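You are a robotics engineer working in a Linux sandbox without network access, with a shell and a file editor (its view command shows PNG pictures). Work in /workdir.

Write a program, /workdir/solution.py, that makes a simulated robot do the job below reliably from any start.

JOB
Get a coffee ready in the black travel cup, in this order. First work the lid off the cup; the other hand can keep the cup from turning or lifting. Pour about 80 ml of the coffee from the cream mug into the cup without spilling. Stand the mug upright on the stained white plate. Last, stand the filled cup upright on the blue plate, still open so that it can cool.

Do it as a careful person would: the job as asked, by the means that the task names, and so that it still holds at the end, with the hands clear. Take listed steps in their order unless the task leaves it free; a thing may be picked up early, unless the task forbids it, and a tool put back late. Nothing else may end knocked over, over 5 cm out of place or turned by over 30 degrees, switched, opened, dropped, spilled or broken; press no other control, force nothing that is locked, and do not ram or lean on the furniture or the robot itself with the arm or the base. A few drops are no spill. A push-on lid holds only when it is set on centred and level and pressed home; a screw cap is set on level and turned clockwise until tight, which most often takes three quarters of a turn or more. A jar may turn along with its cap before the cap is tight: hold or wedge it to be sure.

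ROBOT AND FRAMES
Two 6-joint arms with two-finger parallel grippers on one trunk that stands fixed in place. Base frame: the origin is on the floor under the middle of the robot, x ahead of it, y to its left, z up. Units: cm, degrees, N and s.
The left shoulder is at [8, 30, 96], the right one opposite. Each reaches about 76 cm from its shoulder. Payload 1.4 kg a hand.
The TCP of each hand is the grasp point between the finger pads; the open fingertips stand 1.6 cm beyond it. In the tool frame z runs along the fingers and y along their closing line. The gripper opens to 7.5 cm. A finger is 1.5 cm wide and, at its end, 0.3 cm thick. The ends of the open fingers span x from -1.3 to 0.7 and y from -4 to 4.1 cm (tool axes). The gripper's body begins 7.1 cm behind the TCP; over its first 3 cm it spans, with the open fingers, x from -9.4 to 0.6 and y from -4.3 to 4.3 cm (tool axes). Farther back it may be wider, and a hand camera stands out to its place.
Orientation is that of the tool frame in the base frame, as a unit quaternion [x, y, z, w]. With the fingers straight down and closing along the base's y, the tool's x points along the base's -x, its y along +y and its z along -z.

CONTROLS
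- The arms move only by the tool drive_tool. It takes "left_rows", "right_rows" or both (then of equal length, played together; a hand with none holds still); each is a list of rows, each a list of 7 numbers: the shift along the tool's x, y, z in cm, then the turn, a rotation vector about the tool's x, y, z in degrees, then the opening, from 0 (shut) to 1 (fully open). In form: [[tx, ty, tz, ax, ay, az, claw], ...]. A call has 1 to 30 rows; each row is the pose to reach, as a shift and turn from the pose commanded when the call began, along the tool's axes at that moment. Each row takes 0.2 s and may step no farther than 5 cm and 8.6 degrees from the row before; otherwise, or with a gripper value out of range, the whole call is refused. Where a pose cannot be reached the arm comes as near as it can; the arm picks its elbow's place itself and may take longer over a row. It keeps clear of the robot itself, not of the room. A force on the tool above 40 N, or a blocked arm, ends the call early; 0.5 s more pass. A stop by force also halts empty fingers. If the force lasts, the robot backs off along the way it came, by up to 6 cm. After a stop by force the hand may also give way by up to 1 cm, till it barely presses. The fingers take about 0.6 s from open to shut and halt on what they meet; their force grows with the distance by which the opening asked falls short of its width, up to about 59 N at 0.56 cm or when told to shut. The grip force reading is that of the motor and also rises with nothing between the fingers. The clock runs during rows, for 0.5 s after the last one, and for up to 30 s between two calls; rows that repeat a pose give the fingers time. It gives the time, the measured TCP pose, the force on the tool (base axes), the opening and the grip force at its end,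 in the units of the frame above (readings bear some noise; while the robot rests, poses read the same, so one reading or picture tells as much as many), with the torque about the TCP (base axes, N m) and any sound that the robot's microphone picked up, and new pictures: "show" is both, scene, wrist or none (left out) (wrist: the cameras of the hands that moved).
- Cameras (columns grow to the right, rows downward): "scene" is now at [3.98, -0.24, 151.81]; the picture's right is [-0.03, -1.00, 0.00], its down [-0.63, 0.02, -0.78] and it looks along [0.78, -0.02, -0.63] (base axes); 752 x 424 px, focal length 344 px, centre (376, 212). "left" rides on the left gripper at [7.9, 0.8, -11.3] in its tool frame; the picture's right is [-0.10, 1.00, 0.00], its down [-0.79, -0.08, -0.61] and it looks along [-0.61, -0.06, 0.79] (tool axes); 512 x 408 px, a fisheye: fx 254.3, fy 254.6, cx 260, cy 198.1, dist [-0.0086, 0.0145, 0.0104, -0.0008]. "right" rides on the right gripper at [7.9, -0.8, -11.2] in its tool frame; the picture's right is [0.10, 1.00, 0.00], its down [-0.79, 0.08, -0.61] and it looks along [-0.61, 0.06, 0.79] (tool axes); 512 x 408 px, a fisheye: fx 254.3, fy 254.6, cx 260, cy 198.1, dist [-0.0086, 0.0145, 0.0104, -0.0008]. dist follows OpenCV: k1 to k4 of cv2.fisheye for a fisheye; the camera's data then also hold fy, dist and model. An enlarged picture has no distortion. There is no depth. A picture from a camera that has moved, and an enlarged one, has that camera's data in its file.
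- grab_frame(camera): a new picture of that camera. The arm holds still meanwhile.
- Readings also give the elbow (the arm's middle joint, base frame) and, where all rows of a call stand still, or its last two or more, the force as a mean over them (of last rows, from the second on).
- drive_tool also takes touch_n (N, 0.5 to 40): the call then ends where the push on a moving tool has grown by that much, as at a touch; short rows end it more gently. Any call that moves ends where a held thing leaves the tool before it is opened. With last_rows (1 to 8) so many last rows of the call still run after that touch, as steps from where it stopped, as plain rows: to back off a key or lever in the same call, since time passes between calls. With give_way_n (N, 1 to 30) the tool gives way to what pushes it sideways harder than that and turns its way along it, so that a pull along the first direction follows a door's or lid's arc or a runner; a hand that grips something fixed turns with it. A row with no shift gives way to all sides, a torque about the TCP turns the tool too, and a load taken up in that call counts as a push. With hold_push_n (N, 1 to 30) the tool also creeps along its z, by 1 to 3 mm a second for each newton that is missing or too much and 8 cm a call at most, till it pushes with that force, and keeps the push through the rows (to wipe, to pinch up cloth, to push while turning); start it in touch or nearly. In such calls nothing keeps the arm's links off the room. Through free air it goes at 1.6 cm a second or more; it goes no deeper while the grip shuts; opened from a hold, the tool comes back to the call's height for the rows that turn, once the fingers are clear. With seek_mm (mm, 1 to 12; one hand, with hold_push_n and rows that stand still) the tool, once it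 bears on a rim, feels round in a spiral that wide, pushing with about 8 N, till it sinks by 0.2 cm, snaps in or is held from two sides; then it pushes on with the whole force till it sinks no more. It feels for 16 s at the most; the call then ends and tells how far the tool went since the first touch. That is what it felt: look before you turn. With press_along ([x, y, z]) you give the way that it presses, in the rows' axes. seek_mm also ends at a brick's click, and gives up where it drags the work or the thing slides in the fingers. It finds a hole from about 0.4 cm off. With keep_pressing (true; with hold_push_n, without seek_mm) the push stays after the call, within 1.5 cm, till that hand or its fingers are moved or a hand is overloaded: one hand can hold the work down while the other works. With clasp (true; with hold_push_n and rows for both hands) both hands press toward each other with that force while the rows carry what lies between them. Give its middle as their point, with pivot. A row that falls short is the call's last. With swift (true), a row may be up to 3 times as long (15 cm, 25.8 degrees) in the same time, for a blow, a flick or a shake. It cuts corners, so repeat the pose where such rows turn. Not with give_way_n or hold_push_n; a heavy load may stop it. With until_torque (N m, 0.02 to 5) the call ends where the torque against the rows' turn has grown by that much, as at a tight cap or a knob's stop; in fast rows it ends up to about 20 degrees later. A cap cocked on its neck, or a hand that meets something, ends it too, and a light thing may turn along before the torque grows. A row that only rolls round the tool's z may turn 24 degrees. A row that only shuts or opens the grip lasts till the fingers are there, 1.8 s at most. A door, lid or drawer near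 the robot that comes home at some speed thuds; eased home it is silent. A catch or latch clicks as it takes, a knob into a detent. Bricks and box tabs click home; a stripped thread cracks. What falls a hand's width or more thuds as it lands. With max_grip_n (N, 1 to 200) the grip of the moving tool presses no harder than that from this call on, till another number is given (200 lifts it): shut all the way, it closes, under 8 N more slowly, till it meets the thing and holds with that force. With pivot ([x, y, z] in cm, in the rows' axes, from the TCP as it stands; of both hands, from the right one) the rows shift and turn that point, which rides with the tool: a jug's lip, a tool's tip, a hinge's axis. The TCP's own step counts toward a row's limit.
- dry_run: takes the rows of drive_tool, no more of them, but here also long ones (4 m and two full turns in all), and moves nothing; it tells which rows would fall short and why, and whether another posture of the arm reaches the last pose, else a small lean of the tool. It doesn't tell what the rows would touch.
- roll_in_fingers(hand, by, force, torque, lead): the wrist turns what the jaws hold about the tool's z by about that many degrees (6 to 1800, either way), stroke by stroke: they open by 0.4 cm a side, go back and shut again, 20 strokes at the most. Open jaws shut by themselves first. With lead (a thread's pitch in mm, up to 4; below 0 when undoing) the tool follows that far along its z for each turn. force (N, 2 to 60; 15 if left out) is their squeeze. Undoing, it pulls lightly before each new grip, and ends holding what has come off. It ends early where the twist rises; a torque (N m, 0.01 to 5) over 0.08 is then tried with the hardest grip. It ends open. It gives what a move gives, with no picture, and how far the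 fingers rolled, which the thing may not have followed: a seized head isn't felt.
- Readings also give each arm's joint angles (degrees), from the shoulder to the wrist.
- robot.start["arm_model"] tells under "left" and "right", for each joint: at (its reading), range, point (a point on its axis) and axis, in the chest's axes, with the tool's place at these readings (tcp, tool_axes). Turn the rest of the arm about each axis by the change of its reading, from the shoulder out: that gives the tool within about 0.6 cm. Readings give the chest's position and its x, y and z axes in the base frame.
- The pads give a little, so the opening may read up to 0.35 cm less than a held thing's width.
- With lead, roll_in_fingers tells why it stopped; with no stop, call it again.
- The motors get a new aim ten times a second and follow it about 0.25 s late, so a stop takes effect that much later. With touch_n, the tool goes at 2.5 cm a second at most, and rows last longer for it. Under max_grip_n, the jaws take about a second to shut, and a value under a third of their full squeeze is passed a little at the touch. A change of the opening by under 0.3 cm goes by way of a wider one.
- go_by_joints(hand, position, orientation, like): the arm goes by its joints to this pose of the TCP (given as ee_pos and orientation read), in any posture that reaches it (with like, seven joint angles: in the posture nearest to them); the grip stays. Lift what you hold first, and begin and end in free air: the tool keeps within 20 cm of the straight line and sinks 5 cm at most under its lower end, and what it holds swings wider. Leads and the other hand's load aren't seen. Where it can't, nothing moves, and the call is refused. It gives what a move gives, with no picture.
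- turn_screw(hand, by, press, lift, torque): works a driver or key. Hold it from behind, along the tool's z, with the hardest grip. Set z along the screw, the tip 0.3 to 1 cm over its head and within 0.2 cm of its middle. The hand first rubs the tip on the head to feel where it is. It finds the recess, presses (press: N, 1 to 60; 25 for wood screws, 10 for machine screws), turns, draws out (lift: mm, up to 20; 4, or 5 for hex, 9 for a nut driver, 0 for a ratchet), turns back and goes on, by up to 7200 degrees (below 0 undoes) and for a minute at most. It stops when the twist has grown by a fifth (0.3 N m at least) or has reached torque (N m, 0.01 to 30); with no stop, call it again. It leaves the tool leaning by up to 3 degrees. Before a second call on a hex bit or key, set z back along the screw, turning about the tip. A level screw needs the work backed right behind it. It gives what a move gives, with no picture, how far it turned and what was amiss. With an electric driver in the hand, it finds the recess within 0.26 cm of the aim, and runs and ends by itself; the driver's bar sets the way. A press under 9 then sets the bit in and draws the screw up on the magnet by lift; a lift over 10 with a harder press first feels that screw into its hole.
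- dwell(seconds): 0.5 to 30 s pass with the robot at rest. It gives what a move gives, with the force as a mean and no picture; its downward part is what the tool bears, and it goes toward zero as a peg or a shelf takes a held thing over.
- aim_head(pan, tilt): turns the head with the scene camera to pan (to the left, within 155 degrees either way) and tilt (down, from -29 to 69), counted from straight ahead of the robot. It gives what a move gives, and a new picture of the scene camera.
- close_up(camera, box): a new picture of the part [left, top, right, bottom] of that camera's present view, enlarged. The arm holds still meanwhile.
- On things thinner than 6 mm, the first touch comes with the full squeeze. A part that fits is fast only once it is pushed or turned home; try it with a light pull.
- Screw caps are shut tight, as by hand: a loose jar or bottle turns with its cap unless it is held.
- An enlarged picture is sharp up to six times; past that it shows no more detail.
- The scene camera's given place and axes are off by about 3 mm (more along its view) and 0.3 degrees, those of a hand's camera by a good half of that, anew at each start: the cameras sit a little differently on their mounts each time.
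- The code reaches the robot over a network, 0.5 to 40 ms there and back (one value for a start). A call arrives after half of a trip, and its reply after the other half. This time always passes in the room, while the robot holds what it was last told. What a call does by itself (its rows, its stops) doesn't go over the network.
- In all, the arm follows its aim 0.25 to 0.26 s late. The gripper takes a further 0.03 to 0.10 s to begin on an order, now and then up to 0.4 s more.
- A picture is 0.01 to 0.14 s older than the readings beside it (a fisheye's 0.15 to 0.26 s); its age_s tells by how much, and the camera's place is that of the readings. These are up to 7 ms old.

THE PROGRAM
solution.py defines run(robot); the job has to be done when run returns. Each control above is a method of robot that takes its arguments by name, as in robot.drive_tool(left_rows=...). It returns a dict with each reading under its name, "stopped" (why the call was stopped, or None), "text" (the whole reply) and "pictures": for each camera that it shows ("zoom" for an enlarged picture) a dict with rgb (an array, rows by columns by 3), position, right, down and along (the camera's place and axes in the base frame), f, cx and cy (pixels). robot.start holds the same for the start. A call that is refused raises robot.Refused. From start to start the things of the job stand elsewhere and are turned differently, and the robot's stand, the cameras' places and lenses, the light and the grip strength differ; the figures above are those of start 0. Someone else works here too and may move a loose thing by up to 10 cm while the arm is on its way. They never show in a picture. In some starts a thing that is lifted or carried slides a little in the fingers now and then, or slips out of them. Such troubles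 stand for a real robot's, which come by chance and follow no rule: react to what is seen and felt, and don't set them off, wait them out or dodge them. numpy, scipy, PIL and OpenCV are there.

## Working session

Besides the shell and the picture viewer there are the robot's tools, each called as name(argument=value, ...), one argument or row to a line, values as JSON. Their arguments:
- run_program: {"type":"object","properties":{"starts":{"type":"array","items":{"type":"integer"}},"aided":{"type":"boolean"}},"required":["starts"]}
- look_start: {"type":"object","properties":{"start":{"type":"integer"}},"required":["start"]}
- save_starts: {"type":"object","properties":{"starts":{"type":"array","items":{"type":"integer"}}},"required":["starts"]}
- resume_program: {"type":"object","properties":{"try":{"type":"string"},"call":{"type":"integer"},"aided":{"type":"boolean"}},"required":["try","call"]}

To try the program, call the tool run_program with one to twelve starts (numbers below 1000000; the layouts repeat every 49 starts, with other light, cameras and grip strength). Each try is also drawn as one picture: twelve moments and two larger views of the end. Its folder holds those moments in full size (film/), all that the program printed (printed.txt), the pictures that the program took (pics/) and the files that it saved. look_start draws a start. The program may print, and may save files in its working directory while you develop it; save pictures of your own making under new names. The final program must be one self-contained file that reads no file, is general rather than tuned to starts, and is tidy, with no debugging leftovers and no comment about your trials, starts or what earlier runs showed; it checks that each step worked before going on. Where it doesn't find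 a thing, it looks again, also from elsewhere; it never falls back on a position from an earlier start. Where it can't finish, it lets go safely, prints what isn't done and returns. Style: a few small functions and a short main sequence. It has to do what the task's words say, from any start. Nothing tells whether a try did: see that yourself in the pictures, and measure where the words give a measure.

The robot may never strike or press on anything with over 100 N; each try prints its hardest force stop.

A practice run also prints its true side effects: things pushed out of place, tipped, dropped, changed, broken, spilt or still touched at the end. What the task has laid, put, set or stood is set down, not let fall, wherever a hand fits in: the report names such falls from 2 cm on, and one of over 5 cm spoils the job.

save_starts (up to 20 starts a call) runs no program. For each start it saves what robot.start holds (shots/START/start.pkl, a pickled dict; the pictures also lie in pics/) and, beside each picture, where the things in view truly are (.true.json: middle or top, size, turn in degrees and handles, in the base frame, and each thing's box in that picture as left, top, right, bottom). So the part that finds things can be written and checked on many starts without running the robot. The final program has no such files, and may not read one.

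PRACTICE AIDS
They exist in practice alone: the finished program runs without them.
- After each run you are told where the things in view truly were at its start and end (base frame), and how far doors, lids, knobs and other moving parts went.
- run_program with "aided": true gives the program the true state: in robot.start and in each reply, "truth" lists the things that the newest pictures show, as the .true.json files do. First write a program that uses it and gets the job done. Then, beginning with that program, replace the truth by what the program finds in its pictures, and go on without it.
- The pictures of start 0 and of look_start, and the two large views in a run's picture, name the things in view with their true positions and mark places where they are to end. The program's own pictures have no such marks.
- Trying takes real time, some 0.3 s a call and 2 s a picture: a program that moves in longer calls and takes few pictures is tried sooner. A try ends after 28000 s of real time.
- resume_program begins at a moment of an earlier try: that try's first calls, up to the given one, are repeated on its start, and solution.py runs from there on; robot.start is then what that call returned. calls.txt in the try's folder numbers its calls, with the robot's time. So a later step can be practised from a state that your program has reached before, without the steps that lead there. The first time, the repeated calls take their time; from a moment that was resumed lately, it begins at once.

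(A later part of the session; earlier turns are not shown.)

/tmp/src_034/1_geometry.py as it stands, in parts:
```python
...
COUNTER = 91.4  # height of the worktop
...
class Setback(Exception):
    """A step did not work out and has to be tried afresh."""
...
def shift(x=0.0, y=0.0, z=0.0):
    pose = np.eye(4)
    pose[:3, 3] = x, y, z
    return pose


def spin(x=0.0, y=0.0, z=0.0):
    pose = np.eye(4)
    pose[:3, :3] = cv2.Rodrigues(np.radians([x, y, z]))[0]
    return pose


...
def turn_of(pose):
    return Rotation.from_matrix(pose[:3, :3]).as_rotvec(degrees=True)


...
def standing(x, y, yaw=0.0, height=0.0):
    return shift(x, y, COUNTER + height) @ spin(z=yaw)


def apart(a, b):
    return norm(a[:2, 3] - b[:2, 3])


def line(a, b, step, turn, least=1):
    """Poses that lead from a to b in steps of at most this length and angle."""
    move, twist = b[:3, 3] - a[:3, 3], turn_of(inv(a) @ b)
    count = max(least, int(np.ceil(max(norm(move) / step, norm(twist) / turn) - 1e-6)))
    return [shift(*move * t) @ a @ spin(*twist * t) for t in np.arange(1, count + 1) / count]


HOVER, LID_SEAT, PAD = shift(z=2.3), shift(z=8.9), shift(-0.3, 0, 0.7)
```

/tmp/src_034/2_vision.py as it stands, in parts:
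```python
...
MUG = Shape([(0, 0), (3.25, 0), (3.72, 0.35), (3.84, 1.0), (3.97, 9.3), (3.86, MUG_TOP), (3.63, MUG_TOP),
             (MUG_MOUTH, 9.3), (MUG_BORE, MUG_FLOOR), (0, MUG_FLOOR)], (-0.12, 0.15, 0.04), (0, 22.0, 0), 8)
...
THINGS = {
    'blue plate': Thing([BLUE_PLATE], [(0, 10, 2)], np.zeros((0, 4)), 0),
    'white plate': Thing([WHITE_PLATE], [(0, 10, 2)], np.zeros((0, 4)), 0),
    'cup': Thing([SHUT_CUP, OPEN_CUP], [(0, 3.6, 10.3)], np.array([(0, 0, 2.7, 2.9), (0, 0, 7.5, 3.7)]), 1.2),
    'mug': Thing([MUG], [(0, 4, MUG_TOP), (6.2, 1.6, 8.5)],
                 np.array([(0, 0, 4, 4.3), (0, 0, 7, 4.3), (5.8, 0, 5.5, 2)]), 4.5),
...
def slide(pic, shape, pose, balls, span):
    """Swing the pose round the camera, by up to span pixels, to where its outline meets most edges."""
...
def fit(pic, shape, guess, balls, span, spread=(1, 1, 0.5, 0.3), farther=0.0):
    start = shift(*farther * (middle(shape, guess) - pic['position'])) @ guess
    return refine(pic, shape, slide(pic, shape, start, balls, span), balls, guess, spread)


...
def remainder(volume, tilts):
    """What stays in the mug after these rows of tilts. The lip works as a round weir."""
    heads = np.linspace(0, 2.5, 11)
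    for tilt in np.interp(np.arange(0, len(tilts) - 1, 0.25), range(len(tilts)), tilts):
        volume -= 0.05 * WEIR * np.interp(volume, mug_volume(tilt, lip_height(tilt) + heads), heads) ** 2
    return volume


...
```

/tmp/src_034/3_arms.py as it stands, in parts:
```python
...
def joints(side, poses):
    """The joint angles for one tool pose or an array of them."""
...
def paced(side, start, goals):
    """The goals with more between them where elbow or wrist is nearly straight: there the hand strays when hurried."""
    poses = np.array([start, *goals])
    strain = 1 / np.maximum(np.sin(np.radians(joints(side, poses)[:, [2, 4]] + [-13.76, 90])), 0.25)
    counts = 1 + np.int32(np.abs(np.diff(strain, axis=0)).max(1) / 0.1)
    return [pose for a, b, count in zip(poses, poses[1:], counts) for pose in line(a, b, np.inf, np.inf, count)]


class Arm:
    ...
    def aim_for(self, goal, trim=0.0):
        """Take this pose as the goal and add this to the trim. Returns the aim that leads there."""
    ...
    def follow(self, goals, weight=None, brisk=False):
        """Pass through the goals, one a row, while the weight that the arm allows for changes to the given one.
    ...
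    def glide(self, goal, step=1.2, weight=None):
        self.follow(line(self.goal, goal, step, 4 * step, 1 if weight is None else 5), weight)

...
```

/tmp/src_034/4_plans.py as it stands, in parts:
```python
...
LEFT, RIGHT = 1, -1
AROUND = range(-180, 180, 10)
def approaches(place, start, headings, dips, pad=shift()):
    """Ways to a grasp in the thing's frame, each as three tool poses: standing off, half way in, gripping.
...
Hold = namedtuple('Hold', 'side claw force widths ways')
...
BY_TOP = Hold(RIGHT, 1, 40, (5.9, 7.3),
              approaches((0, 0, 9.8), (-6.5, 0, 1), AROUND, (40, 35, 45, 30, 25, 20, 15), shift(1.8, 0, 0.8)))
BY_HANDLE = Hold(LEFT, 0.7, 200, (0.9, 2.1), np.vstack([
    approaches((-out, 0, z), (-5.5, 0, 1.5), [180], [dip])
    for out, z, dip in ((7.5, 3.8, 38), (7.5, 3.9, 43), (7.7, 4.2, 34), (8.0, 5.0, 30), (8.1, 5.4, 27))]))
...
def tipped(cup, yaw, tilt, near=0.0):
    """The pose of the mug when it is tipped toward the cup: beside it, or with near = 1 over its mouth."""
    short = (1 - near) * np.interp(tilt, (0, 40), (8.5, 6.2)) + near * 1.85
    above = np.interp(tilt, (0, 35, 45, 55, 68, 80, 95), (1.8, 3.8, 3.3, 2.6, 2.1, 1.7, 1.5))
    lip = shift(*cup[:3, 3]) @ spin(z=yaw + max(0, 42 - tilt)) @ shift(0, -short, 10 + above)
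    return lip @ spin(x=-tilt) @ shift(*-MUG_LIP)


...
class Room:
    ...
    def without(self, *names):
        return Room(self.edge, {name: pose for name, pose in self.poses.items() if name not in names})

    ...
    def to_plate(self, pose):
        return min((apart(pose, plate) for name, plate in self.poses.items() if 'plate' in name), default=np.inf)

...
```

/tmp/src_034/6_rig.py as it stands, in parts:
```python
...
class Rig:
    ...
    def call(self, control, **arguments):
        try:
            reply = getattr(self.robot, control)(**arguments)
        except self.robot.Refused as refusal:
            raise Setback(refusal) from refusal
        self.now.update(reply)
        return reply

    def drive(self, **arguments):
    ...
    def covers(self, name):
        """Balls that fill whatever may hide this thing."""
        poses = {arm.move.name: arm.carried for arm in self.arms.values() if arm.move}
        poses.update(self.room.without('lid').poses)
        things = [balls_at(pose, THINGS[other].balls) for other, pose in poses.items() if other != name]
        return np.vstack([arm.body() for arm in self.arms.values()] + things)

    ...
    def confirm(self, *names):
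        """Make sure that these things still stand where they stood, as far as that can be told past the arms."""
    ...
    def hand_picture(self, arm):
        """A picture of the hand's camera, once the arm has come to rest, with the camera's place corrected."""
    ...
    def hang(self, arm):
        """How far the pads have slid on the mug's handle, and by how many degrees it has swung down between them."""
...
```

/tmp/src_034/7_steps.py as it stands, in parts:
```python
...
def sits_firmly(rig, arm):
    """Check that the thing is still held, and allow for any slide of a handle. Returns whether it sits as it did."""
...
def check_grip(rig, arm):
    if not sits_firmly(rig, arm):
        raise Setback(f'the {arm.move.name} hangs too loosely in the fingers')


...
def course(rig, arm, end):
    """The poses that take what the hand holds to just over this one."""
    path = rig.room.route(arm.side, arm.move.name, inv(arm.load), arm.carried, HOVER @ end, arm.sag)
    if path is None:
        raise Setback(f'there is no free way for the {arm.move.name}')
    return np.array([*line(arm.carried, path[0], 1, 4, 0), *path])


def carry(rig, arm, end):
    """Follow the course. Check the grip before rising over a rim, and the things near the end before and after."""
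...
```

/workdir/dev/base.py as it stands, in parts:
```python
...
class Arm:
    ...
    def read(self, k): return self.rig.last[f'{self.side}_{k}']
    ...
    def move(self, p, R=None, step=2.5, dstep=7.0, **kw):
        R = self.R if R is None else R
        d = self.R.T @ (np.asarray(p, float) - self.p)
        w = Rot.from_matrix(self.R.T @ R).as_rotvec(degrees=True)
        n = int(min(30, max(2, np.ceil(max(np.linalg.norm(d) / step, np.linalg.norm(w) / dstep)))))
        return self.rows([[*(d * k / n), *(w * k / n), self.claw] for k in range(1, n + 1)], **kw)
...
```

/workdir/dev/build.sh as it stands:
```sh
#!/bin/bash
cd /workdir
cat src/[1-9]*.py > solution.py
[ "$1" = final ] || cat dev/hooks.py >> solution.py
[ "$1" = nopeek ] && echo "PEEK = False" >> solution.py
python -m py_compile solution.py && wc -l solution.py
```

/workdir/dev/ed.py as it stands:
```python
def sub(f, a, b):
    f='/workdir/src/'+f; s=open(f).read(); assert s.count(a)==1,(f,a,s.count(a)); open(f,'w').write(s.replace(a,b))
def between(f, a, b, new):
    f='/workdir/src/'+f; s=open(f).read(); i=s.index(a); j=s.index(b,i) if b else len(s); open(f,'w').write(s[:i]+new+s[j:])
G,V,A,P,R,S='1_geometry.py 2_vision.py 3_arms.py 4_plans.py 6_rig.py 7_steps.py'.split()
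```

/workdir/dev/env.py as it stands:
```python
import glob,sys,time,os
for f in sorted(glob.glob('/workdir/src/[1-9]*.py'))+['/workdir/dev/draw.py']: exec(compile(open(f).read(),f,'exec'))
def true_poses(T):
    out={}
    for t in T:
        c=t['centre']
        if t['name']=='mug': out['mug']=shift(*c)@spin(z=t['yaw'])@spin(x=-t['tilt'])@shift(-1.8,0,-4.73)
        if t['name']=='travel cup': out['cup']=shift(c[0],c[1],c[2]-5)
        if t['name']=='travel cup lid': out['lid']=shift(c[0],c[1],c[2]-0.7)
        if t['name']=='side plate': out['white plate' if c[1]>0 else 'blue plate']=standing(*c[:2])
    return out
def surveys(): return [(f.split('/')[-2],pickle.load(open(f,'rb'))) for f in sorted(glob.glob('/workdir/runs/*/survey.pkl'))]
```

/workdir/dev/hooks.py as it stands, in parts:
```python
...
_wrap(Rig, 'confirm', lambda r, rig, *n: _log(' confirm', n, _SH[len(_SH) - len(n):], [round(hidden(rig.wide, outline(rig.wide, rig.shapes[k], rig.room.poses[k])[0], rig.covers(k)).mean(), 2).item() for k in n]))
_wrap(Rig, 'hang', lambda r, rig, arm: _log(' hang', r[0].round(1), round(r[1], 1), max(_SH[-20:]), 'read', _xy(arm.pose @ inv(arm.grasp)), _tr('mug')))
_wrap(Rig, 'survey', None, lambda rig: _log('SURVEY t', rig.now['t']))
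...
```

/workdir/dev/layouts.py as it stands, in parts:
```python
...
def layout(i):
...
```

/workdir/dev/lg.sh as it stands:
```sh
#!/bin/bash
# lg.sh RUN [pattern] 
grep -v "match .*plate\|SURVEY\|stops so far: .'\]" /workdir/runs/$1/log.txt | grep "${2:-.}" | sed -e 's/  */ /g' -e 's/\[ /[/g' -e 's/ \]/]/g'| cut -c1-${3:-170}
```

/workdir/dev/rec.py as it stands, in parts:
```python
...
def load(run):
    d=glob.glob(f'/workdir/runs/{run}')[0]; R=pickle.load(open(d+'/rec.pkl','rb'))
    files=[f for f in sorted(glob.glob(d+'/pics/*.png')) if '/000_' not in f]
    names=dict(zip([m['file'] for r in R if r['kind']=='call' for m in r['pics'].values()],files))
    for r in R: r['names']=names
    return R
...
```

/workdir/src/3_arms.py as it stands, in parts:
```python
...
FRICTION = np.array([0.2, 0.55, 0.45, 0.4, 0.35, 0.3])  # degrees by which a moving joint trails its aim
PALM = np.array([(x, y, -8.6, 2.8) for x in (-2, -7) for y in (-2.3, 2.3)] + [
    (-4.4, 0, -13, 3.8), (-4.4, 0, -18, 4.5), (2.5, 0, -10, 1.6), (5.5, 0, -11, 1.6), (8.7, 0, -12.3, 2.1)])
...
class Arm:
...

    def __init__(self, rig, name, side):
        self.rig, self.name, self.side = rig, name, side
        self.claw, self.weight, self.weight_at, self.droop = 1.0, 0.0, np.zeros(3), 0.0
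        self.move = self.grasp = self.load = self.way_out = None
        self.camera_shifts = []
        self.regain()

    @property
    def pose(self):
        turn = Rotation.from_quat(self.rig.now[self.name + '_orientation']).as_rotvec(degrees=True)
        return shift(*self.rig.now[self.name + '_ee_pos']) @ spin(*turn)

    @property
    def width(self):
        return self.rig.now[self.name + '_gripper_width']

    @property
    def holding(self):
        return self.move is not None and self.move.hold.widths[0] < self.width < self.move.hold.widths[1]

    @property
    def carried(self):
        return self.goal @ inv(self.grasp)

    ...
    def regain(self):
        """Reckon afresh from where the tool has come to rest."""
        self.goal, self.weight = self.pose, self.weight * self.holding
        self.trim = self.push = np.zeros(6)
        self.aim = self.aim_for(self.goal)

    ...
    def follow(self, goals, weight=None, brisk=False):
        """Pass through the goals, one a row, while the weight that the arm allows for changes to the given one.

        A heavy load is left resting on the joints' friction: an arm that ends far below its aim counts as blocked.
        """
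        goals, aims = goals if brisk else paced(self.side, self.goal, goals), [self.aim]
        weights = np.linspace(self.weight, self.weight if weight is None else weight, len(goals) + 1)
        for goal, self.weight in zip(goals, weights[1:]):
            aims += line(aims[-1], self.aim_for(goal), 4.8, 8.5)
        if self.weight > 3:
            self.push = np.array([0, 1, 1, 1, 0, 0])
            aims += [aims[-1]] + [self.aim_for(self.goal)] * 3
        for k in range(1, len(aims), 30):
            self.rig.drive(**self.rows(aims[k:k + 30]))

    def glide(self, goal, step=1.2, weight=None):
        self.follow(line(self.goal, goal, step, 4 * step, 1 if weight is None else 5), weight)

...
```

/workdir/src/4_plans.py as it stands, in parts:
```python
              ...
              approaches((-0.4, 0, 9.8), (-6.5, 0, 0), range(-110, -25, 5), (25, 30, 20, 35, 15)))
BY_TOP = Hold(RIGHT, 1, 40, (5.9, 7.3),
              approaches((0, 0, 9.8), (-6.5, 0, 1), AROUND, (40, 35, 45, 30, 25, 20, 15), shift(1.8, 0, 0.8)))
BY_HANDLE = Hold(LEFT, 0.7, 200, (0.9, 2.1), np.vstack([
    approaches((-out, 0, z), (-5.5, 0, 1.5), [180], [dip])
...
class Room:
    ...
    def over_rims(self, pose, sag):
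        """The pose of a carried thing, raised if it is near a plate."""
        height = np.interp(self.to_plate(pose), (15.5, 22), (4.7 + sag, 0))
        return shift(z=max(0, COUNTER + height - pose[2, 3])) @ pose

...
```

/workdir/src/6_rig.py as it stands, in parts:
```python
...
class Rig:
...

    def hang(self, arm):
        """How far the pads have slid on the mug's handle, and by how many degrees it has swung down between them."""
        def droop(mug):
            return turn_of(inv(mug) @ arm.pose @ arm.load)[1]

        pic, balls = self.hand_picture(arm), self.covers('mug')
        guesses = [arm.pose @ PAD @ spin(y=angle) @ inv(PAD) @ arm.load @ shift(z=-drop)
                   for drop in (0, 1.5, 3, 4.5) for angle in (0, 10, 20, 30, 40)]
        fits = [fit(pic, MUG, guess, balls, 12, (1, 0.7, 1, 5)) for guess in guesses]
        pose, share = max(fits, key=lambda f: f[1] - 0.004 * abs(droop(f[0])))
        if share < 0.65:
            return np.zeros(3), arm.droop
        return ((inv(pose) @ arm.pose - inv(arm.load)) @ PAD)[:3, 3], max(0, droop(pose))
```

```bash
cd /workdir && cat > /tmp/fr.py <<'E'
exec(open('/workdir/dev/env.py').read())
import re,pickle
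np.set_printoptions(precision=2,suppress=True,linewidth=200)
rows=[]
for run in sys.argv[1:]:
    log=open(f'/workdir/runs/{run}/log.txt').read()
    bad={int(x) for x in re.findall(r'\[(\d+)\] note',log)}
    C=[c for c in pickle.load(open(f'/workdir/runs/{run}/rec.pkl','rb')) if c['kind']=='call']
    for p,c in zip(C,C[1:]):
        A=c['arms']['left']; P=p['arms']['left']
        if c['control']=='drive_tool' and A['weight']>3 and P['weight']>3 and c['n'] not in bad and (A['goal']@inv(A['grasp']))[2,3]>COUNTER+4:
            rows.append(np.r_[joints(1,A['goal'])-joints(1,P['goal']), joints(1,A['pose'])-joints(1,A['goal']),joints(1,A['pose'])-joints(1,A['aim']),A['weight']])
R=np.array(rows)
for full in (1,0):
  S=R[(R[:,-1]>4.3)==full]
  for j in range(6):
    up,dn=S[S[:,j]<-1.0],S[S[:,j]>1.0]
    print('full' if full else 'part','J',j+1,'neg',len(up),np.percentile(up[:,6+j],[10,50,90]) if len(up) else '','pos',len(dn),np.percentile(dn[:,6+j],[10,50,90]) if len(dn) else '')
E
python /tmp/fr.py $(cd runs; ls -d 0{28,29,32,34}_start*) 2>&1 | cut -c1-200; dev/lg.sh 034_start20 'note\|gauge\|TAKE' 130 | head -24
```

```text
full J 1 neg 18 [-0.39  0.02  0.34] pos 52 [-0.36 -0.03  0.16]
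full J 2 neg 37 [-0.18  0.26  0.57] pos 93 [-0.46 -0.02  0.75]
full J 3 neg 86 [-0.25  0.25  0.99] pos 89 [-0.26  0.14  0.74]
full J 4 neg 129 [-0.87 -0.38  0.17] pos 40 [-0.58 -0.13  0.19]
full J 5 neg 117 [-0.44 -0.08  0.45] pos 33 [-0.28 -0.04  0.46]
full J 6 neg 19 [-0.    0.19  0.44] pos 156 [-0.32  0.09  0.45]
part J 1 neg 4 [-0.09  0.17  0.19] pos 89 [-0.22  0.02  0.35]
part J 2 neg 56 [-0.2   0.2   0.55] pos 85 [-0.35 -0.01  0.42]
part J 3 neg 90 [-0.37  0.2   0.85] pos 56 [-0.14  0.17  0.66]
part J 4 neg 54 [-0.78 -0.3   0.04] pos 99 [-0.78 -0.18  0.32]
part J 5 neg 97 [-0.43 -0.16  0.14] pos 50 [-0.2   0.03  0.35]
part J 6 neg 58 [-0.42 -0.06  0.35] pos 73 [-0.38  0.06  0.44]
[10] TAKE mug BY_RIM 1 h32/d25 (41.5,6.2,0.0;-78) > (52.0,11.0,0.0;-175) q [-51. 15. 95. 55. 64. -73.]
[25] TAKE mug BY_RIM 1 h32/d25 (41.5,6.2,0.0;-78) > (52.0,11.0,0.0;-175) q [-51. 15. 95. 55. 64. -73.]
[58] TAKE cup BY_TOP -1 h-20/d40 (51.3,-10.3,0.0;0) > (41.6,-6.0,0.0;0) q [33. 25. 81. 39. -38. 41.]
[88] TAKE cup BY_WAIST -1 h96/d46 (41.7,-6.0,0.0;0) > None q [14. 25. 95. 53. 43. 101.]
[103] TAKE cup BY_LID 1 h-75/d25 (41.7,-6.0,0.0;0) > None q [-36. 14. 102. 5. -35. 19.]
[122] note ['heard: pop']
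[148] TAKE mug BY_HANDLE 1 h13/d38 (51.7,11.4,0.0;-167) > None q [-39. 12. 109. 21. 38. -37.]
[171] gauge ml 76.9 tilt 38 29.9 lip d [-1.26 0.7 0.] turn [8.1 2. 0.] true tilt 0
[172] note ['stopped in row 11 (left hand): the arm was blocked; the commanded pose is now the measured one']
[192] TAKE mug BY_HANDLE 1 h-38/d38 (48.4,2.9,0.0;142) > None q [-30. 3. 122. 4. -7. 5.]
[215] gauge ml 126.7 tilt 38 34.4 lip d [-1.21 -0.25 -1.38] turn [3.8 3. 0.] true tilt 0
[218] gauge ml 122.1 tilt 48 48.4 lip d [-0.83 -0.25 -0.78] turn [-0.4 1.5 0.] true tilt 0
[219] note ['stopped in row 6 (left hand): the arm was blocked; the commanded pose is now the measured one']
[239] TAKE mug BY_HANDLE 1 h-40/d38 (48.4,3.1,0.0;140) > None q [-29. 3. 122. 4. -9. 7.]
[264] gauge ml 92.3 tilt 38 35.2 lip d [-1.23 0.04 -0.78] turn [3. 3.6 0.] true tilt 0
[267] gauge ml 121.0 tilt 48 47.4 lip d [-0.22 -0.26 -0.74] turn [0.6 -0.2 0.] true tilt 0
[268] note ['stopped in row 6 (left hand): the arm was blocked; the commanded pose is now the measured one']
[288] TAKE mug BY_HANDLE 1 h-41/d38 (49.1,3.3,0.0;139) > None q [-27. 4. 120. 5. -11. 9.]
[312] gauge ml 93.7 tilt 38 35.6 lip d [-2. 0.23 -0.66] turn [2.6 4.1 0.] true tilt 0
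[313] note ['stopped in row 9 (left hand): the arm was blocked; the commanded pose is now the measured one']
[333] TAKE mug BY_HANDLE 1 h-41/d38 (48.6,3.1,0.0;139) > None q [-28. 3. 121. 5. -11. 8.]
[357] gauge ml 120.7 tilt 38 35.4 lip d [-1.27 -0.01 -1.28] turn [2.7 3.6 -0.] true tilt 0
[360] gauge ml 122.9 tilt 48 48.4 lip d [-0.7 -0.54 -0.07] turn [-0.4 1.2 -0.] true tilt 0
[361] note ['stopped in row 6 (left hand): the arm was blocked; the commanded pose is now the measured one']
```

```bash
cd /workdir && cat > /tmp/e.py <<'E'
exec(open('dev/ed.py').read())
sub(A,'''PALM = np''','''SINKING = np.array([0, 1, 1, 1, 0, 0])  # the way in which a load turns each joint
PALM = np''')
sub(A,'''    @property
    def sag(self):
        """How much lower than it is meant to the load may hang."""
        return self.droop / 6 + self.weight / 8
''','''    @property
    def laden(self):
        return self.weight > 3

    @property
    def sag(self):
        """How much lower than it is meant to the load may hang."""
        return self.droop / 6 + 0.6 * self.laden
''')
sub(A,'''        self.trim = self.push = np.zeros(6)
''','''        self.trim, self.push = np.zeros(6), SINKING * self.laden
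''')
between(A,'''        A heavy load is left resting''','''    def glide''','''        An arm that ends far below its aim counts as blocked and is let sink, so a heavy load is left resting on the
        joints' friction. If it sinks all the same, the work goes on from there.
        """
        goals, aims = goals if brisk else paced(self.side, self.goal, goals), [self.aim]
        weights = np.linspace(self.weight, self.weight if weight is None else weight, len(goals) + 1)
        for goal, self.weight in zip(goals, weights[1:]):
            aims += line(aims[-1], self.aim_for(goal), 4.8, 8.5)
        if self.laden:
            self.push = SINKING
            aims += [aims[-1]] + [self.aim_for(self.goal)] * 3
        try:
            for k in range(1, len(aims), 30):
                self.rig.drive(**self.rows(aims[k:k + 30]))
        except Setback as stop:
            if not (self.laden and 'blocked' in str(stop) and apart(self.pose, goals[-1]) < 4):
                raise

''')
sub(P,'''BY_TOP = Hold(RIGHT, 1, 40, (5.9, 7.3),
              approaches((0, 0, 9.8), (-6.5, 0, 1), AROUND, (40, 35, 45, 30, 25, 20, 15), shift(1.8, 0, 0.8)))
''','''BY_TOP = Hold(RIGHT, 1, 40, (5.5, 7.3), np.vstack([
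    approaches((0, 0, 9.8), (-6.5, 0, 1), AROUND, [dip], shift(1.8 + 0.8 * deep, 0, 0.8 + deep))
    for dip, deep in ((40, 1.7), (35, 1.4), (45, 1.7), (30, 0.9), (25, 0.3), (20, 0), (15, 0))]))
''')
sub(P,"(4.7 + sag, 0)","(3.9 + sag, 0)")
between(R,'''    def hang''',None,'''    def hang(self, arm):
        """How far the pads have slid on what they hold, and by how many degrees it has swung down between them."""
        def droop(pose):
            return turn_of(inv(pose @ inv(arm.load)) @ arm.pose)[1]

        pic, shape, balls = self.hand_picture(arm), self.shapes[arm.move.name], self.covers(arm.move.name)
        guesses = [arm.pose @ PAD @ spin(y=angle) @ inv(PAD) @ arm.load @ shift(z=-drop)
                   for drop in (0, 1.5, 3, 4.5) for angle in ((0, 10, 20, 30, 40) if shape is MUG else [0])]
        fits = [fit(pic, shape, guess, balls, 12, (1, 0.7, 1, 5)) for guess in guesses]
        pose, share = max(fits, key=lambda f: f[1] - 0.004 * abs(droop(f[0])))
        if share < 0.65:
            return np.zeros(3), arm.droop
        return ((inv(pose) @ arm.pose - inv(arm.load)) @ PAD)[:3, 3], max(0, droop(pose))


''')
E
python - <<'E'
exec(open('/workdir/dev/env.py').read())
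load=inv(BY_HANDLE.ways[0,2]); P=standing(50,0,150)@BY_HANDLE.ways[0,2]
pose=P@PAD@spin(y=20)@inv(PAD)@load
print(turn_of(inv(pose)@P@load), turn_of(inv(pose@inv(load))@P), turn_of(inv(P)@pose@inv(load)))
E
```

```text
[ 0. 20.  0.] [ -0. -20.  -0.] [ 0. 20.  0.]
```

```bash
cd /workdir && sed -i 's/return turn_of(inv(pose @ inv(arm.load)) @ arm.pose)\[1\]/return turn_of(inv(arm.pose) @ pose @ inv(arm.load))[1]/' /tmp/e.py && cat >> /tmp/e.py <<'E'
between(S,'def sits_firmly','def check_grip','''def sits_firmly(rig, arm):
    """Check that the thing is still held, and allow for any slide. Returns whether it sits as it did."""
    if not arm.holding:
        raise Setback(f'the {arm.move.name} has slipped out of the fingers')
    may_slide = any(arm.move.hold.ways is hold.ways for hold in (BY_HANDLE, BY_TOP))
    slid, arm.droop = rig.hang(arm) if may_slide else (np.zeros(3), 0.0)
    if norm(slid) > 1.4:
        arm.grasp, arm.load = shift(*slid) @ arm.grasp, arm.load @ shift(*-slid)
    return norm(slid) < 2 and arm.droop < 14


''')
between(S,'def carry','def release','''def carry(rig, arm, end):
    """Follow the course. Check the grip before it crosses a rim, and the things near the end before and after."""
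    check_grip(rig, arm)
    path = course(rig, arm, end)
    near = [name for name, pose in rig.room.without('lid').poses.items() if apart(pose, end) < 17]
    rim = np.argmax([rig.room.to_plate(pose) < 15 for pose in path])
    if rim:
        arm.follow(path[:rim] @ arm.grasp)
        check_grip(rig, arm)
    rig.confirm(*near)
    arm.follow(path[rim:] @ arm.grasp)
    rig.confirm(*near)


''')
sub(S,'''    laden = [arm for arm in rig.arms.values() if arm.holding and arm.move.name not in rig.room.poses]
    free = [arm for arm in rig.arms.values() if arm not in laden]''','''    carrying = [arm for arm in rig.arms.values() if arm.holding and arm.move.name not in rig.room.poses]
    free = [arm for arm in rig.arms.values() if arm not in carrying]''')
sub(S,"for arm in laden:","for arm in carrying:")
sub(S,'''    target = tipped(rig.room.poses['cup'], yaw, tilt)
    arm.glide(target @ arm.grasp, 0.7)
    rig.call('dwell', seconds=1.5)
''','''    arm.glide(tipped(rig.room.poses['cup'], yaw, tilt) @ arm.grasp, 0.7)
    rig.call('dwell', seconds=1.5)
    target = arm.carried
''')
sub(S,'''    rig.volumes.append(remainder(rig.volumes[-1], tilts))
    arm.follow([tipped(rig.room.poses['cup'], yaw, *row) @ arm.grasp for row in rows],
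               THINGS['mug'].weight - rig.poured / 100, brisk=True)
''','''    first, *rest = [tipped(rig.room.poses['cup'], yaw, *row) @ arm.grasp for row in rows]
    rig.volumes.append(remainder(rig.volumes[-1], tilts))
    arm.follow(line(arm.goal, first, 1.4, 5) + rest, THINGS['mug'].weight - rig.poured / 100, brisk=True)
''')
E
python /tmp/e.py; sed -i "s/max(_SH\[-20:\]), 'read', _xy(arm.pose @ inv(arm.grasp)), _tr('mug')/arm.move.name, max(_SH[-20 if arm.move.name == 'mug' else -4:]), 'read', _xy(arm.pose @ inv(arm.grasp)), _tr(arm.move.name)/" dev/hooks.py; dev/build.sh nopeek; for s in 22 23 27; do n=$(grep -m1 stroke runs/034_start$s/log.txt | sed 's/^\[\([0-9]*\)\].*/\1/'); sed -n "$((n+1))p" runs/034_start$s/calls.txt | cut -c1-100; done; cat dev/p2.py | head -50; timeout 500 python dev/p2.py 5 40 0 | tail -5
```

```text
1401 solution.py
166 288.2 s drive_tool
164 281.8 s drive_tool
202 336.3 s drive_tool
exec(open('/workdir/dev/env.py').read())
sys.path.insert(0,'/workdir/dev'); from layouts import layout
def room_of(i):
    l=layout(i)
    return Room(l['edge'],{'cup':standing(*l['cup']),'mug':standing(*l['mug']),'white plate':standing(*l['white']),'blue plate':standing(*l['blue'])})
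def hd(P): return f"h{yaw_of(P@spin(y=-90)):.0f}/d{tilt_of(P)-90:.0f}"
def xy(P): return f"({P[0,3]:.0f},{P[1,3]:.0f},{yaw_of(P):.0f})"
def rt(R,r):
    d=norm(r[:,:2,3]-R.poses['lid'][:2,3],axis=1); return f"[z{r[:,2,3].max()-COUNTER:.1f} lid{d.min():.0f}]"
nr=np.random.default_rng(1)
def noisy(m): return shift(*nr.normal(0,0.6,2))@m.end@spin(z=nr.normal(0,8) if m.hold.ways is BY_RIM.ways else 0)
def sim(R):
    out=[]
    try:
        for shut in (True,False):
            for k in range(5):
                m=preparation(R,shut)
                if not m: break
                out.append(f"{m.name}{'RL'[m.hold.side>0] if m.hold.ways is BY_RIM.ways else ''}{xy(m.start)}>{xy(m.end)}{hd(m.way[2])}"); R=R.having(**{m.name:R.resting(m.name,noisy(m))})
            else: raise Setback('loop')
            if shut:
                e=opening_ease(R,R.poses['cup'][None])[0]; a,b=np.unravel_index(e.argmax(),e.shape)
                if e.max()<=0: raise Setback('open')
                g=shift(z=-8.9)@BY_LID.ways[b,2]; L=lid_place(R,g)
                out.append(f"open{e.max():.1f} {hd(BY_WAIST.ways[a,2])} {hd(g)} lid{xy(L@g)}t{tilt_of(L):.0f}"); R=R.having(lid=R.resting('lid',shift(*nr.normal(0,1,2))@L))
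        if not R.grasps('mug',BY_HANDLE): raise Setback('handle')
        e,m=max(R.grasps('mug',BY_HANDLE),key=lambda g:g[0]); pe=pouring_ease(R,R.poses['cup'][None],inv(m.start)@m.way[2])[0]; out.append(f'handle{e:.1f} {hd(m.way[2])} pour{pe.max():.1f}@{POUR_YAWS[pe.argmax()]}')
        if pe.max()<=0: raise Setback('pour')
        g=inv(m.start)@m.way[2]; T=tipped(R.poses['cup'],POUR_YAWS[pe.argmax()],0)
        r=R.route(LEFT,'mug',g,HOVER@m.start,T,1)
        if r is None: raise Setback('route')
        out.append(rt(R,r))
        m2=R.without('mug').best_end([(1,m)],*on_plate(R,'white plate'))
        r=m2 and R.route(LEFT,'mug',g,shift(z=1)@T,HOVER@m2.end,1)
        out.append('REGRASP' if r is None else rt(R,r))
        for n,p,h in (('mug','white plate',BY_HANDLE),('cup','blue plate',BY_TOP)):
            m=m2 if n=='mug' and r is not None else R.transfer(n,[h,BY_RIM][:1+(n=='mug')],*on_plate(R,p))
            if not m: raise Setback('plate '+n)
            R=R.having(**{n:m.end}); out.append(hd(m.end@inv(m.start)@m.way[2]))
    except Setback as s: return False,out+['FAIL '+str(s)]
    return True,out
if len(sys.argv)==1:
    for i in range(20):
        t=time.time(); ok,out=sim(room_of(i)); print(i,*out,round(time.time()-t,1))
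else:
    rng=np.random.default_rng(int(sys.argv[1])); N=int(sys.argv[2]); bad=0
    for k in range(N):
        for _ in range(10000):
            U=rng.uniform; e=rng.choice([31.8,36.8,46.8,51.8],p=[.15,.4,.25,.2]); dy=rng.choice([21.5,26.5,31.5,31.5,36.5])
            R=Room(e,{'cup':standing(e+U(3.7,28.4),dy+U(-40,-23)),'mug':standing(e+U(4,27),dy+U(-29,-12),U(-180,180)),'white plate':standing(e+U(9,16),dy+U(0,13)),'blue plate':standing(e+U(8,24),dy+U(-66,-49))})
10 46.8 c(57,3,0) m(74,18,108) w(58,39,0) b(64,-33,0) cup(57,3,0)>(52,-9,0)h20/d35 FAIL the mug is out of reach
bad 1 of 40
```

```bash
cd /workdir && rm -rf /tmp/src_037 && cp -r src /tmp/src_037 && cat dev/layouts.py | head -20; python - <<'E'
import sys; sys.path.insert(0,'/workdir/dev')
from layouts import layout
print(sorted((round(layout(i)['mug'][0]),round(layout(i)['mug'][1]),round(layout(i)['mug'][2])) for i in range(20))[-8:])
E
for s in 20 21 22 23 24 25 26 27 28 29; do grep -m1 "match mug" runs/034_start$s/log.txt | cut -c1-45; done
```

```text
import json,pickle,numpy as np
def layout(i):
    th=[]
    for c in ('scene','left','right'):
        th+=json.load(open(f'/workdir/shots/{i}/pics/000_{c}.true.json'))['things']
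    g=lambda n,f=lambda t:True:next((t for t in th if t['name']==n and f(t)),None)
    m=g('mug'); y=np.radians(m['yaw'])
    w=g('side plate',lambda t:t['centre'][1]>0); b=g('side plate',lambda t:t['centre'][1]<0)
    d=g('utensil drawer') or g('coffee drawer')
    return dict(edge=d['handles'][0][0]+2,cup=g('travel cup')['centre'][:2],mug=[round(m['centre'][0]-1.8*np.cos(y),1),round(m['centre'][1]-1.8*np.sin(y),1),m['yaw']],white=w and w['centre'][:2],blue=b and b['centre'][:2],dy=d['centre'][1]+(0 if d['name'][0]=='u' else 65),others={t['name']:t['centre'] for t in th if t['name'] not in('mug','travel cup','side plate','travel cup lid','utensil drawer','coffee drawer')})
if __name__=='__main__':
    for i in range(20):
        s=pickle.load(open(f'/workdir/shots/{i}/start.pkl','rb'))
        print(i,str(layout(i)).replace('np.float64',''),s['left_ee_pos'],s['right_ee_pos'])
[(53, 7, 81), (54, 11, 20), (57, 5, 62), (57, 13, -148), (58, 5, -94), (67, 12, 65), (73, 2, -168), (75, 7, 159)]
[10]  match mug (41.5,6.2,0.0;-78) [0.91] 
[11]  match mug (50.6,-3.1,0.0;-36) [0.92] 
[11]  match mug (58.5,13.2,0.0;8) [0.9] 
[11]  match mug (62.5,1.6,0.0;-174) [0.76] 
[11]  match mug (47.9,2.1,0.0;129) [0.54] 
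[11]  match mug (47.0,-0.5,0.0;-138) [0.86] 
[10]  match mug (44.7,4.2,0.0;-126) [0.88] 
[11]  match mug (56.8,15.1,0.0;61) [0.66] 
[11]  match mug (51.9,11.0,0.0;-6) [0.64] 
[10]  match mug (53.3,3.3,0.0;-63) [0.86] 
```

run_program(
  starts=[20,21,25,61,1,3,114,0,18],
  aided=true,
)

```text
start 20: the program ran to its end; ended at 407 s after 233 calls; force stops 0; side effects: none; picture: runs/037_start20/film.png
truly, at the start (base frame, cm): travel cup middle [51.7, -10.2, 96.4], turned -178.0 degrees; mug middle [42.0, 4.7, 96.1], turned -77.0 degrees; side plate middle [47.7, 29.0, 92.4], turned -99.0 degrees; side plate middle [52.0, -30.7, 92.4], turned -93.0 degrees; travel cup lid middle [51.7, -10.2, 101.0], turned -178.0 degrees; coffee drawer middle [57.6, -43.5, 75.9], slid to 0.0 (shut 0.0, open 38.0); pod jar lid middle [69.0, 49.0, 102.8], turned -28.0 degrees; pod jar middle [69.0, 49.0, 97.5], turned -28.0 degrees
truly, at the end (base frame, cm): travel cup middle [53.0, -30.1, 97.0], turned -177.0 degrees; mug middle [45.7, 27.9, 96.8], turned -172.0 degrees; side plate middle [47.7, 29.0, 92.4], turned -99.0 degrees; side plate middle [52.0, -30.7, 92.4], turned -93.0 degrees; travel cup lid middle [55.2, 43.5, 92.1], turned -130.0 degrees; pod jar lid middle [69.0, 49.0, 102.8], turned -28.0 degrees
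truly, parts that move: coffee drawer slides from 0 (shut) to 380 (open) mm: 0 at the start, 0 to 0 on the way, 0 at the end; utensil drawer slides from 0 (shut) to 380 (open) mm: 0 at the start, 0 to 0 on the way, 0 at the end
About 85 ml poured.

start 21: the program ran to its end; ended at 544 s after 341 calls; force stops 0; side effects: none; picture: runs/037_start21/film.png
truly, at the start (base frame, cm): travel cup middle [49.7, -18.8, 96.4], turned 146.0 degrees; mug middle [52.1, -4.2, 96.1], turned -34.0 degrees; side plate middle [51.6, 16.0, 92.4], turned -84.0 degrees; side plate middle [50.6, -39.7, 92.4], turned -25.0 degrees; travel cup lid middle [49.7, -18.8, 101.0], turned 146.0 degrees; utensil drawer middle [57.6, 16.5, 75.9], slid to 0.0 (shut 0.0, open 38.0); coffee drawer middle [57.6, -48.5, 75.9], slid to 0.0 (shut 0.0, open 38.0); coffee pod middle [66.5, 25.5, 93.6], turned -90.0 degrees; pod jar middle [69.0, 44.0, 97.5], turned -28.0 degrees; food can middle [73.0, 34.0, 96.8], turned -90.0 degrees; pod jar lid middle [69.0, 44.0, 102.8], turned -28.0 degrees; coffee pod middle [74.0, 25.5, 93.6], turned -50.0 degrees; can lid middle [73.0, 34.0, 102.4], turned -90.0 degrees
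truly, at the end (base frame, cm): travel cup middle [51.6, -40.0, 97.0], turned 155.0 degrees; mug middle [51.7, 18.3, 96.8], turned 128.0 degrees; side plate middle [51.6, 16.0, 92.4], turned -84.0 degrees; side plate middle [50.6, -39.7, 92.4], turned -25.0 degrees
truly, parts that move: utensil drawer slides from 0 (shut) to 380 (open) mm: 0 at the start, 0 to 0 on the way, 0 at the end; coffee drawer slides from 0 (shut) to 380 (open) mm: 0 at the start, 0 to 0 on the way, 0 at the end
Setback: the cup hangs too loosely in the fingers.
Setback: the cup hangs too loosely in the fingers.
About 81 ml poured.

start 25: the program ran to its end; ended at 386 s after 234 calls; force stops 0; side effects: none; picture: runs/037_start25/film.png
truly, at the start (base frame, cm): travel cup middle [50.5, -15.0, 96.4], turned -117.0 degrees; mug middle [46.7, -1.9, 96.1], turned -136.0 degrees; side plate middle [46.0, 22.0, 92.4], turned 83.0 degrees; side plate middle [49.2, -36.9, 92.4], turned 90.0 degrees; travel cup lid middle [50.5, -15.0, 101.0], turned -117.0 degrees; utensil drawer middle [57.6, 21.5, 75.9], slid to 0.0 (shut 0.0, open 38.0); coffee drawer middle [57.6, -43.5, 75.9], slid to 0.0 (shut 0.0, open 38.0); coffee pod middle [66.5, 30.5, 93.6], turned -90.0 degrees; pod jar middle [69.0, 49.0, 97.5], turned -28.0 degrees; pod jar lid middle [69.0, 49.0, 102.8], turned -28.0 degrees; food can middle [73.0, 39.0, 96.8], turned -90.0 degrees
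truly, at the end (base frame, cm): travel cup middle [49.3, -36.8, 97.0], turned -115.0 degrees; mug middle [44.9, 21.4, 96.8], turned 168.0 degrees; side plate middle [46.0, 22.0, 92.4], turned 83.0 degrees; side plate middle [49.2, -36.9, 92.4], turned 90.0 degrees; travel cup lid middle [56.3, 38.3, 92.1], turned -71.0 degrees; pod jar lid middle [69.0, 49.0, 102.8], turned -28.0 degrees
truly, parts that move: utensil drawer slides from 0 (shut) to 380 (open) mm: 0 at the start, 0 to 0 on the way, 0 at the end; coffee drawer slides from 0 (shut) to 380 (open) mm: 0 at the start, 0 to 0 on the way, 0 at the end
About 84 ml poured.

start 61: the program ran to its end; ended at 391 s after 245 calls; force stops 0; side effects: none; picture: runs/037_start61/film.png
truly, at the start (base frame, cm): travel cup middle [51.0, 2.2, 96.4], turned 46.0 degrees; mug middle [67.5, 14.0, 96.1], turned 65.0 degrees; side plate middle [58.0, 39.1, 92.4], turned -9.0 degrees; side plate middle [62.3, -19.9, 92.4], turned -84.0 degrees; coffee drawer middle [67.6, -33.5, 75.9], slid to 0.0 (shut 0.0, open 38.0); travel cup lid middle [51.0, 2.2, 101.0], turned 46.0 degrees; utensil drawer middle [67.6, 31.5, 75.9], slid to 0.0 (shut 0.0, open 38.0)
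truly, at the end (base frame, cm): travel cup middle [62.7, -19.2, 97.0], turned 45.0 degrees; mug middle [57.0, 40.2, 96.8], turned 147.0 degrees; side plate middle [58.0, 39.1, 92.4], turned -9.0 degrees; side plate middle [62.3, -19.9, 92.4], turned -84.0 degrees; travel cup lid middle [54.7, 58.0, 92.1], turned 109.0 degrees
truly, parts that move: coffee drawer slides from 0 (shut) to 380 (open) mm: 0 at the start, 0 to 0 on the way, 0 at the end; utensil drawer slides from 0 (shut) to 380 (open) mm: 0 at the start, 0 to 0 on the way, 0 at the end
Setback: the mug hangs too loosely in the fingers.
About 80 ml poured.

start 1: the program ran to its end; ended at 443 s after 282 calls; force stops 0; side effects: none; picture: runs/037_start1/film.png
truly, at the start (base frame, cm): travel cup middle [62.2, -15.1, 96.4], turned 100.0 degrees; mug middle [52.9, 8.5, 96.1], turned 81.0 degrees; side plate middle [49.7, 32.8, 92.4], turned 5.0 degrees; side plate middle [46.8, -42.7, 92.4], turned -45.0 degrees; utensil drawer middle [57.6, 21.5, 75.9], slid to 0.0 (shut 0.0, open 38.0); coffee drawer middle [57.6, -43.5, 75.9], slid to 0.0 (shut 0.0, open 38.0); travel cup lid middle [62.2, -15.1, 101.0], turned 100.0 degrees; coffee pod middle [66.5, 30.5, 93.6], turned -90.0 degrees; pod jar middle [69.0, 49.0, 97.5], turned -28.0 degrees; coffee pod middle [74.0, 30.5, 93.6], turned -50.0 degrees; food can middle [73.0, 39.0, 96.8], turned -90.0 degrees
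truly, at the end (base frame, cm): travel cup middle [47.8, -43.4, 97.0], turned 149.0 degrees; mug middle [49.1, 34.0, 96.8], turned 151.0 degrees; side plate middle [49.7, 32.8, 92.4], turned 5.0 degrees; side plate middle [46.8, -42.7, 92.4], turned -45.0 degrees
truly, parts that move: utensil drawer slides from 0 (shut) to 380 (open) mm: 0 at the start, 0 to 0 on the way, 0 at the end; coffee drawer slides from 0 (shut) to 380 (open) mm: 0 at the start, 0 to 0 on the way, 0 at the end
About 75 ml poured.

start 3: the program ran to its end; ended at 425 s after 268 calls; force stops 0; side effects: none; picture: runs/037_start3/film.png
truly, at the start (base frame, cm): travel cup middle [63.9, -13.4, 96.4], turned 16.0 degrees; mug middle [48.9, 7.3, 96.1], turned -129.0 degrees; side plate middle [48.9, 34.5, 92.4], turned 90.0 degrees; side plate middle [44.7, -35.8, 92.4], turned 94.0 degrees; coffee pod middle [66.5, 30.5, 93.6], turned -90.0 degrees; utensil drawer middle [57.6, 21.5, 75.9], slid to 0.0 (shut 0.0, open 38.0); pod jar lid middle [69.0, 49.0, 102.8], turned -28.0 degrees; can lid middle [73.0, 39.0, 102.4], turned -90.0 degrees; pod jar middle [69.0, 49.0, 97.5], turned -28.0 degrees; coffee drawer middle [57.6, -43.5, 75.9], slid to 0.0 (shut 0.0, open 38.0); food can middle [73.0, 39.0, 96.8], turned -90.0 degrees; coffee pod middle [74.0, 30.5, 93.6], turned -50.0 degrees
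truly, at the end (base frame, cm): travel cup middle [45.5, -35.3, 97.0], turned 18.0 degrees; mug middle [48.2, 34.8, 96.8], turned 150.0 degrees; side plate middle [48.9, 34.5, 92.4], turned 90.0 degrees; side plate middle [44.7, -35.8, 92.4], turned 94.0 degrees; pod jar lid middle [69.0, 49.0, 102.8], turned -28.0 degrees
truly, parts that move: utensil drawer slides from 0 (shut) to 380 (open) mm: 0 at the start, 0 to 0 on the way, 0 at the end; coffee drawer slides from 0 (shut) to 380 (open) mm: 0 at the start, 0 to 0 on the way, 0 at the end
Setback: the mug hangs too loosely in the fingers.
About 78 ml poured.

start 114: the program ran to its end; ended at 406 s after 248 calls; force stops 0; side effects: none; picture: runs/037_start114/film.png
truly, at the start (base frame, cm): travel cup middle [52.7, -15.4, 96.4], turned 31.0 degrees; mug middle [46.7, 3.4, 96.1], turned 174.0 degrees; side plate middle [46.2, 30.9, 92.4], turned 162.0 degrees; side plate middle [57.2, -34.4, 92.4], turned 11.0 degrees; travel cup lid middle [52.7, -15.4, 101.0], turned 31.0 degrees; coffee drawer middle [57.6, -43.5, 75.9], slid to 0.0 (shut 0.0, open 38.0)
truly, at the end (base frame, cm): travel cup middle [58.0, -34.7, 97.0], turned 32.0 degrees; mug middle [45.3, 31.0, 96.8], turned 151.0 degrees; side plate middle [46.2, 30.9, 92.4], turned 162.0 degrees; side plate middle [57.2, -34.4, 92.4], turned 11.0 degrees; travel cup lid middle [43.0, -24.6, 92.1], turned 55.0 degrees; pod jar lid middle [69.0, 49.0, 102.8], turned -28.0 degrees
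truly, parts that move: coffee drawer slides from 0 (shut) to 380 (open) mm: 0 at the start, 0 to 0 on the way, 0 at the end; utensil drawer slides from 0 (shut) to 380 (open) mm: 0 at the start, 0 to 0 on the way, 0 at the end
Setback: the coffee in the mug is not in sight.
About 81 ml poured.

start 0: the program ran to its end; ended at 455 s after 279 calls; force stops 0; side effects: none; picture: runs/037_start0/film.png
truly, at the start (base frame, cm): travel cup middle [61.1, -11.5, 96.4], turned 45.0 degrees; mug middle [57.5, 6.4, 96.1], turned 62.0 degrees; side plate middle [63.7, 34.6, 92.4], turned 0.0 degrees; side plate middle [67.6, -34.8, 92.4], turned -78.0 degrees; travel cup lid middle [61.1, -11.5, 101.0], turned 45.0 degrees; utensil drawer middle [72.6, 26.5, 75.9], slid to 0.0 (shut 0.0, open 38.0); coffee drawer middle [72.6, -38.5, 75.9], slid to 0.0 (shut 0.0, open 38.0); coffee pod middle [81.5, 35.5, 93.6], turned -90.0 degrees
truly, at the end (base frame, cm): travel cup middle [67.6, -35.6, 97.0], turned 49.0 degrees; mug middle [63.7, 36.0, 96.8], turned 138.0 degrees; side plate middle [63.7, 34.6, 92.4], turned 0.0 degrees; side plate middle [67.6, -34.8, 92.4], turned -78.0 degrees; travel cup lid middle [59.5, 53.9, 92.1], turned 106.0 degrees
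truly, parts that move: utensil drawer slides from 0 (shut) to 380 (open) mm: 0 at the start, 0 to 0 on the way, 0 at the end; coffee drawer slides from 0 (shut) to 380 (open) mm: 0 at the start, 0 to 0 on the way, 0 at the end
Setback: the cup hangs too loosely in the fingers.
About 77 ml poured.

start 18: the program ran to its end; ended at 350 s after 209 calls; force stops 0; side effects: none; picture: runs/037_start18/film.png
truly, at the start (base frame, cm): travel cup middle [54.0, -2.3, 96.4], turned -22.0 degrees; mug middle [55.7, 11.8, 96.1], turned 20.0 degrees; side plate middle [61.2, 34.2, 92.4], turned 81.0 degrees; side plate middle [70.9, -21.3, 92.4], turned -77.0 degrees; utensil drawer middle [67.6, 31.5, 75.9], slid to 0.0 (shut 0.0, open 38.0); coffee drawer middle [67.6, -33.5, 75.9], slid to 0.0 (shut 0.0, open 38.0); travel cup lid middle [54.0, -2.3, 101.0], turned -22.0 degrees; coffee pod middle [76.5, 40.5, 93.6], turned -90.0 degrees
truly, at the end (base frame, cm): travel cup middle [71.7, -21.2, 97.0], turned -20.0 degrees; mug middle [59.4, 35.4, 96.8], turned 141.0 degrees; side plate middle [61.2, 34.2, 92.4], turned 81.0 degrees; side plate middle [70.9, -21.3, 92.4], turned -77.0 degrees
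truly, parts that move: utensil drawer slides from 0 (shut) to 380 (open) mm: 0 at the start, 0 to 0 on the way, 0 at the end; coffee drawer slides from 0 (shut) to 380 (open) mm: 0 at the start, 0 to 0 on the way, 0 at the end
About 73 ml poured.
```

```bash
cd /workdir; grep -H "hang.* cup " runs/037_*/log.txt | sed -e 's/runs.037_start//; s/.log.txt//; s/  */ /g; s/read ([^,]*,[^,]*,/z /; s/;.*yaw 0//; s/hang//; s/cup//' | cut -c1-75 | paste - - | column -t -s$'\t'; grep -H "note" runs/037_*/log.txt | grep -v pop | cut -c1-110
```

```text
runs/037_start20/log.txt:[151] note ['stopped in row 11 (left hand): the arm was blocked; the commanded pose i
runs/037_start20/log.txt:[155] note ['stopped in row 11 (left hand): the arm was blocked; the commanded pose i
runs/037_start20/log.txt:[159] note ['stopped in row 11 (left hand): the arm was blocked; the commanded pose i
runs/037_start21/log.txt:[190] note ['stopped in row 6 (left hand): the arm was blocked; the commanded pose isbash: column: command not found
```

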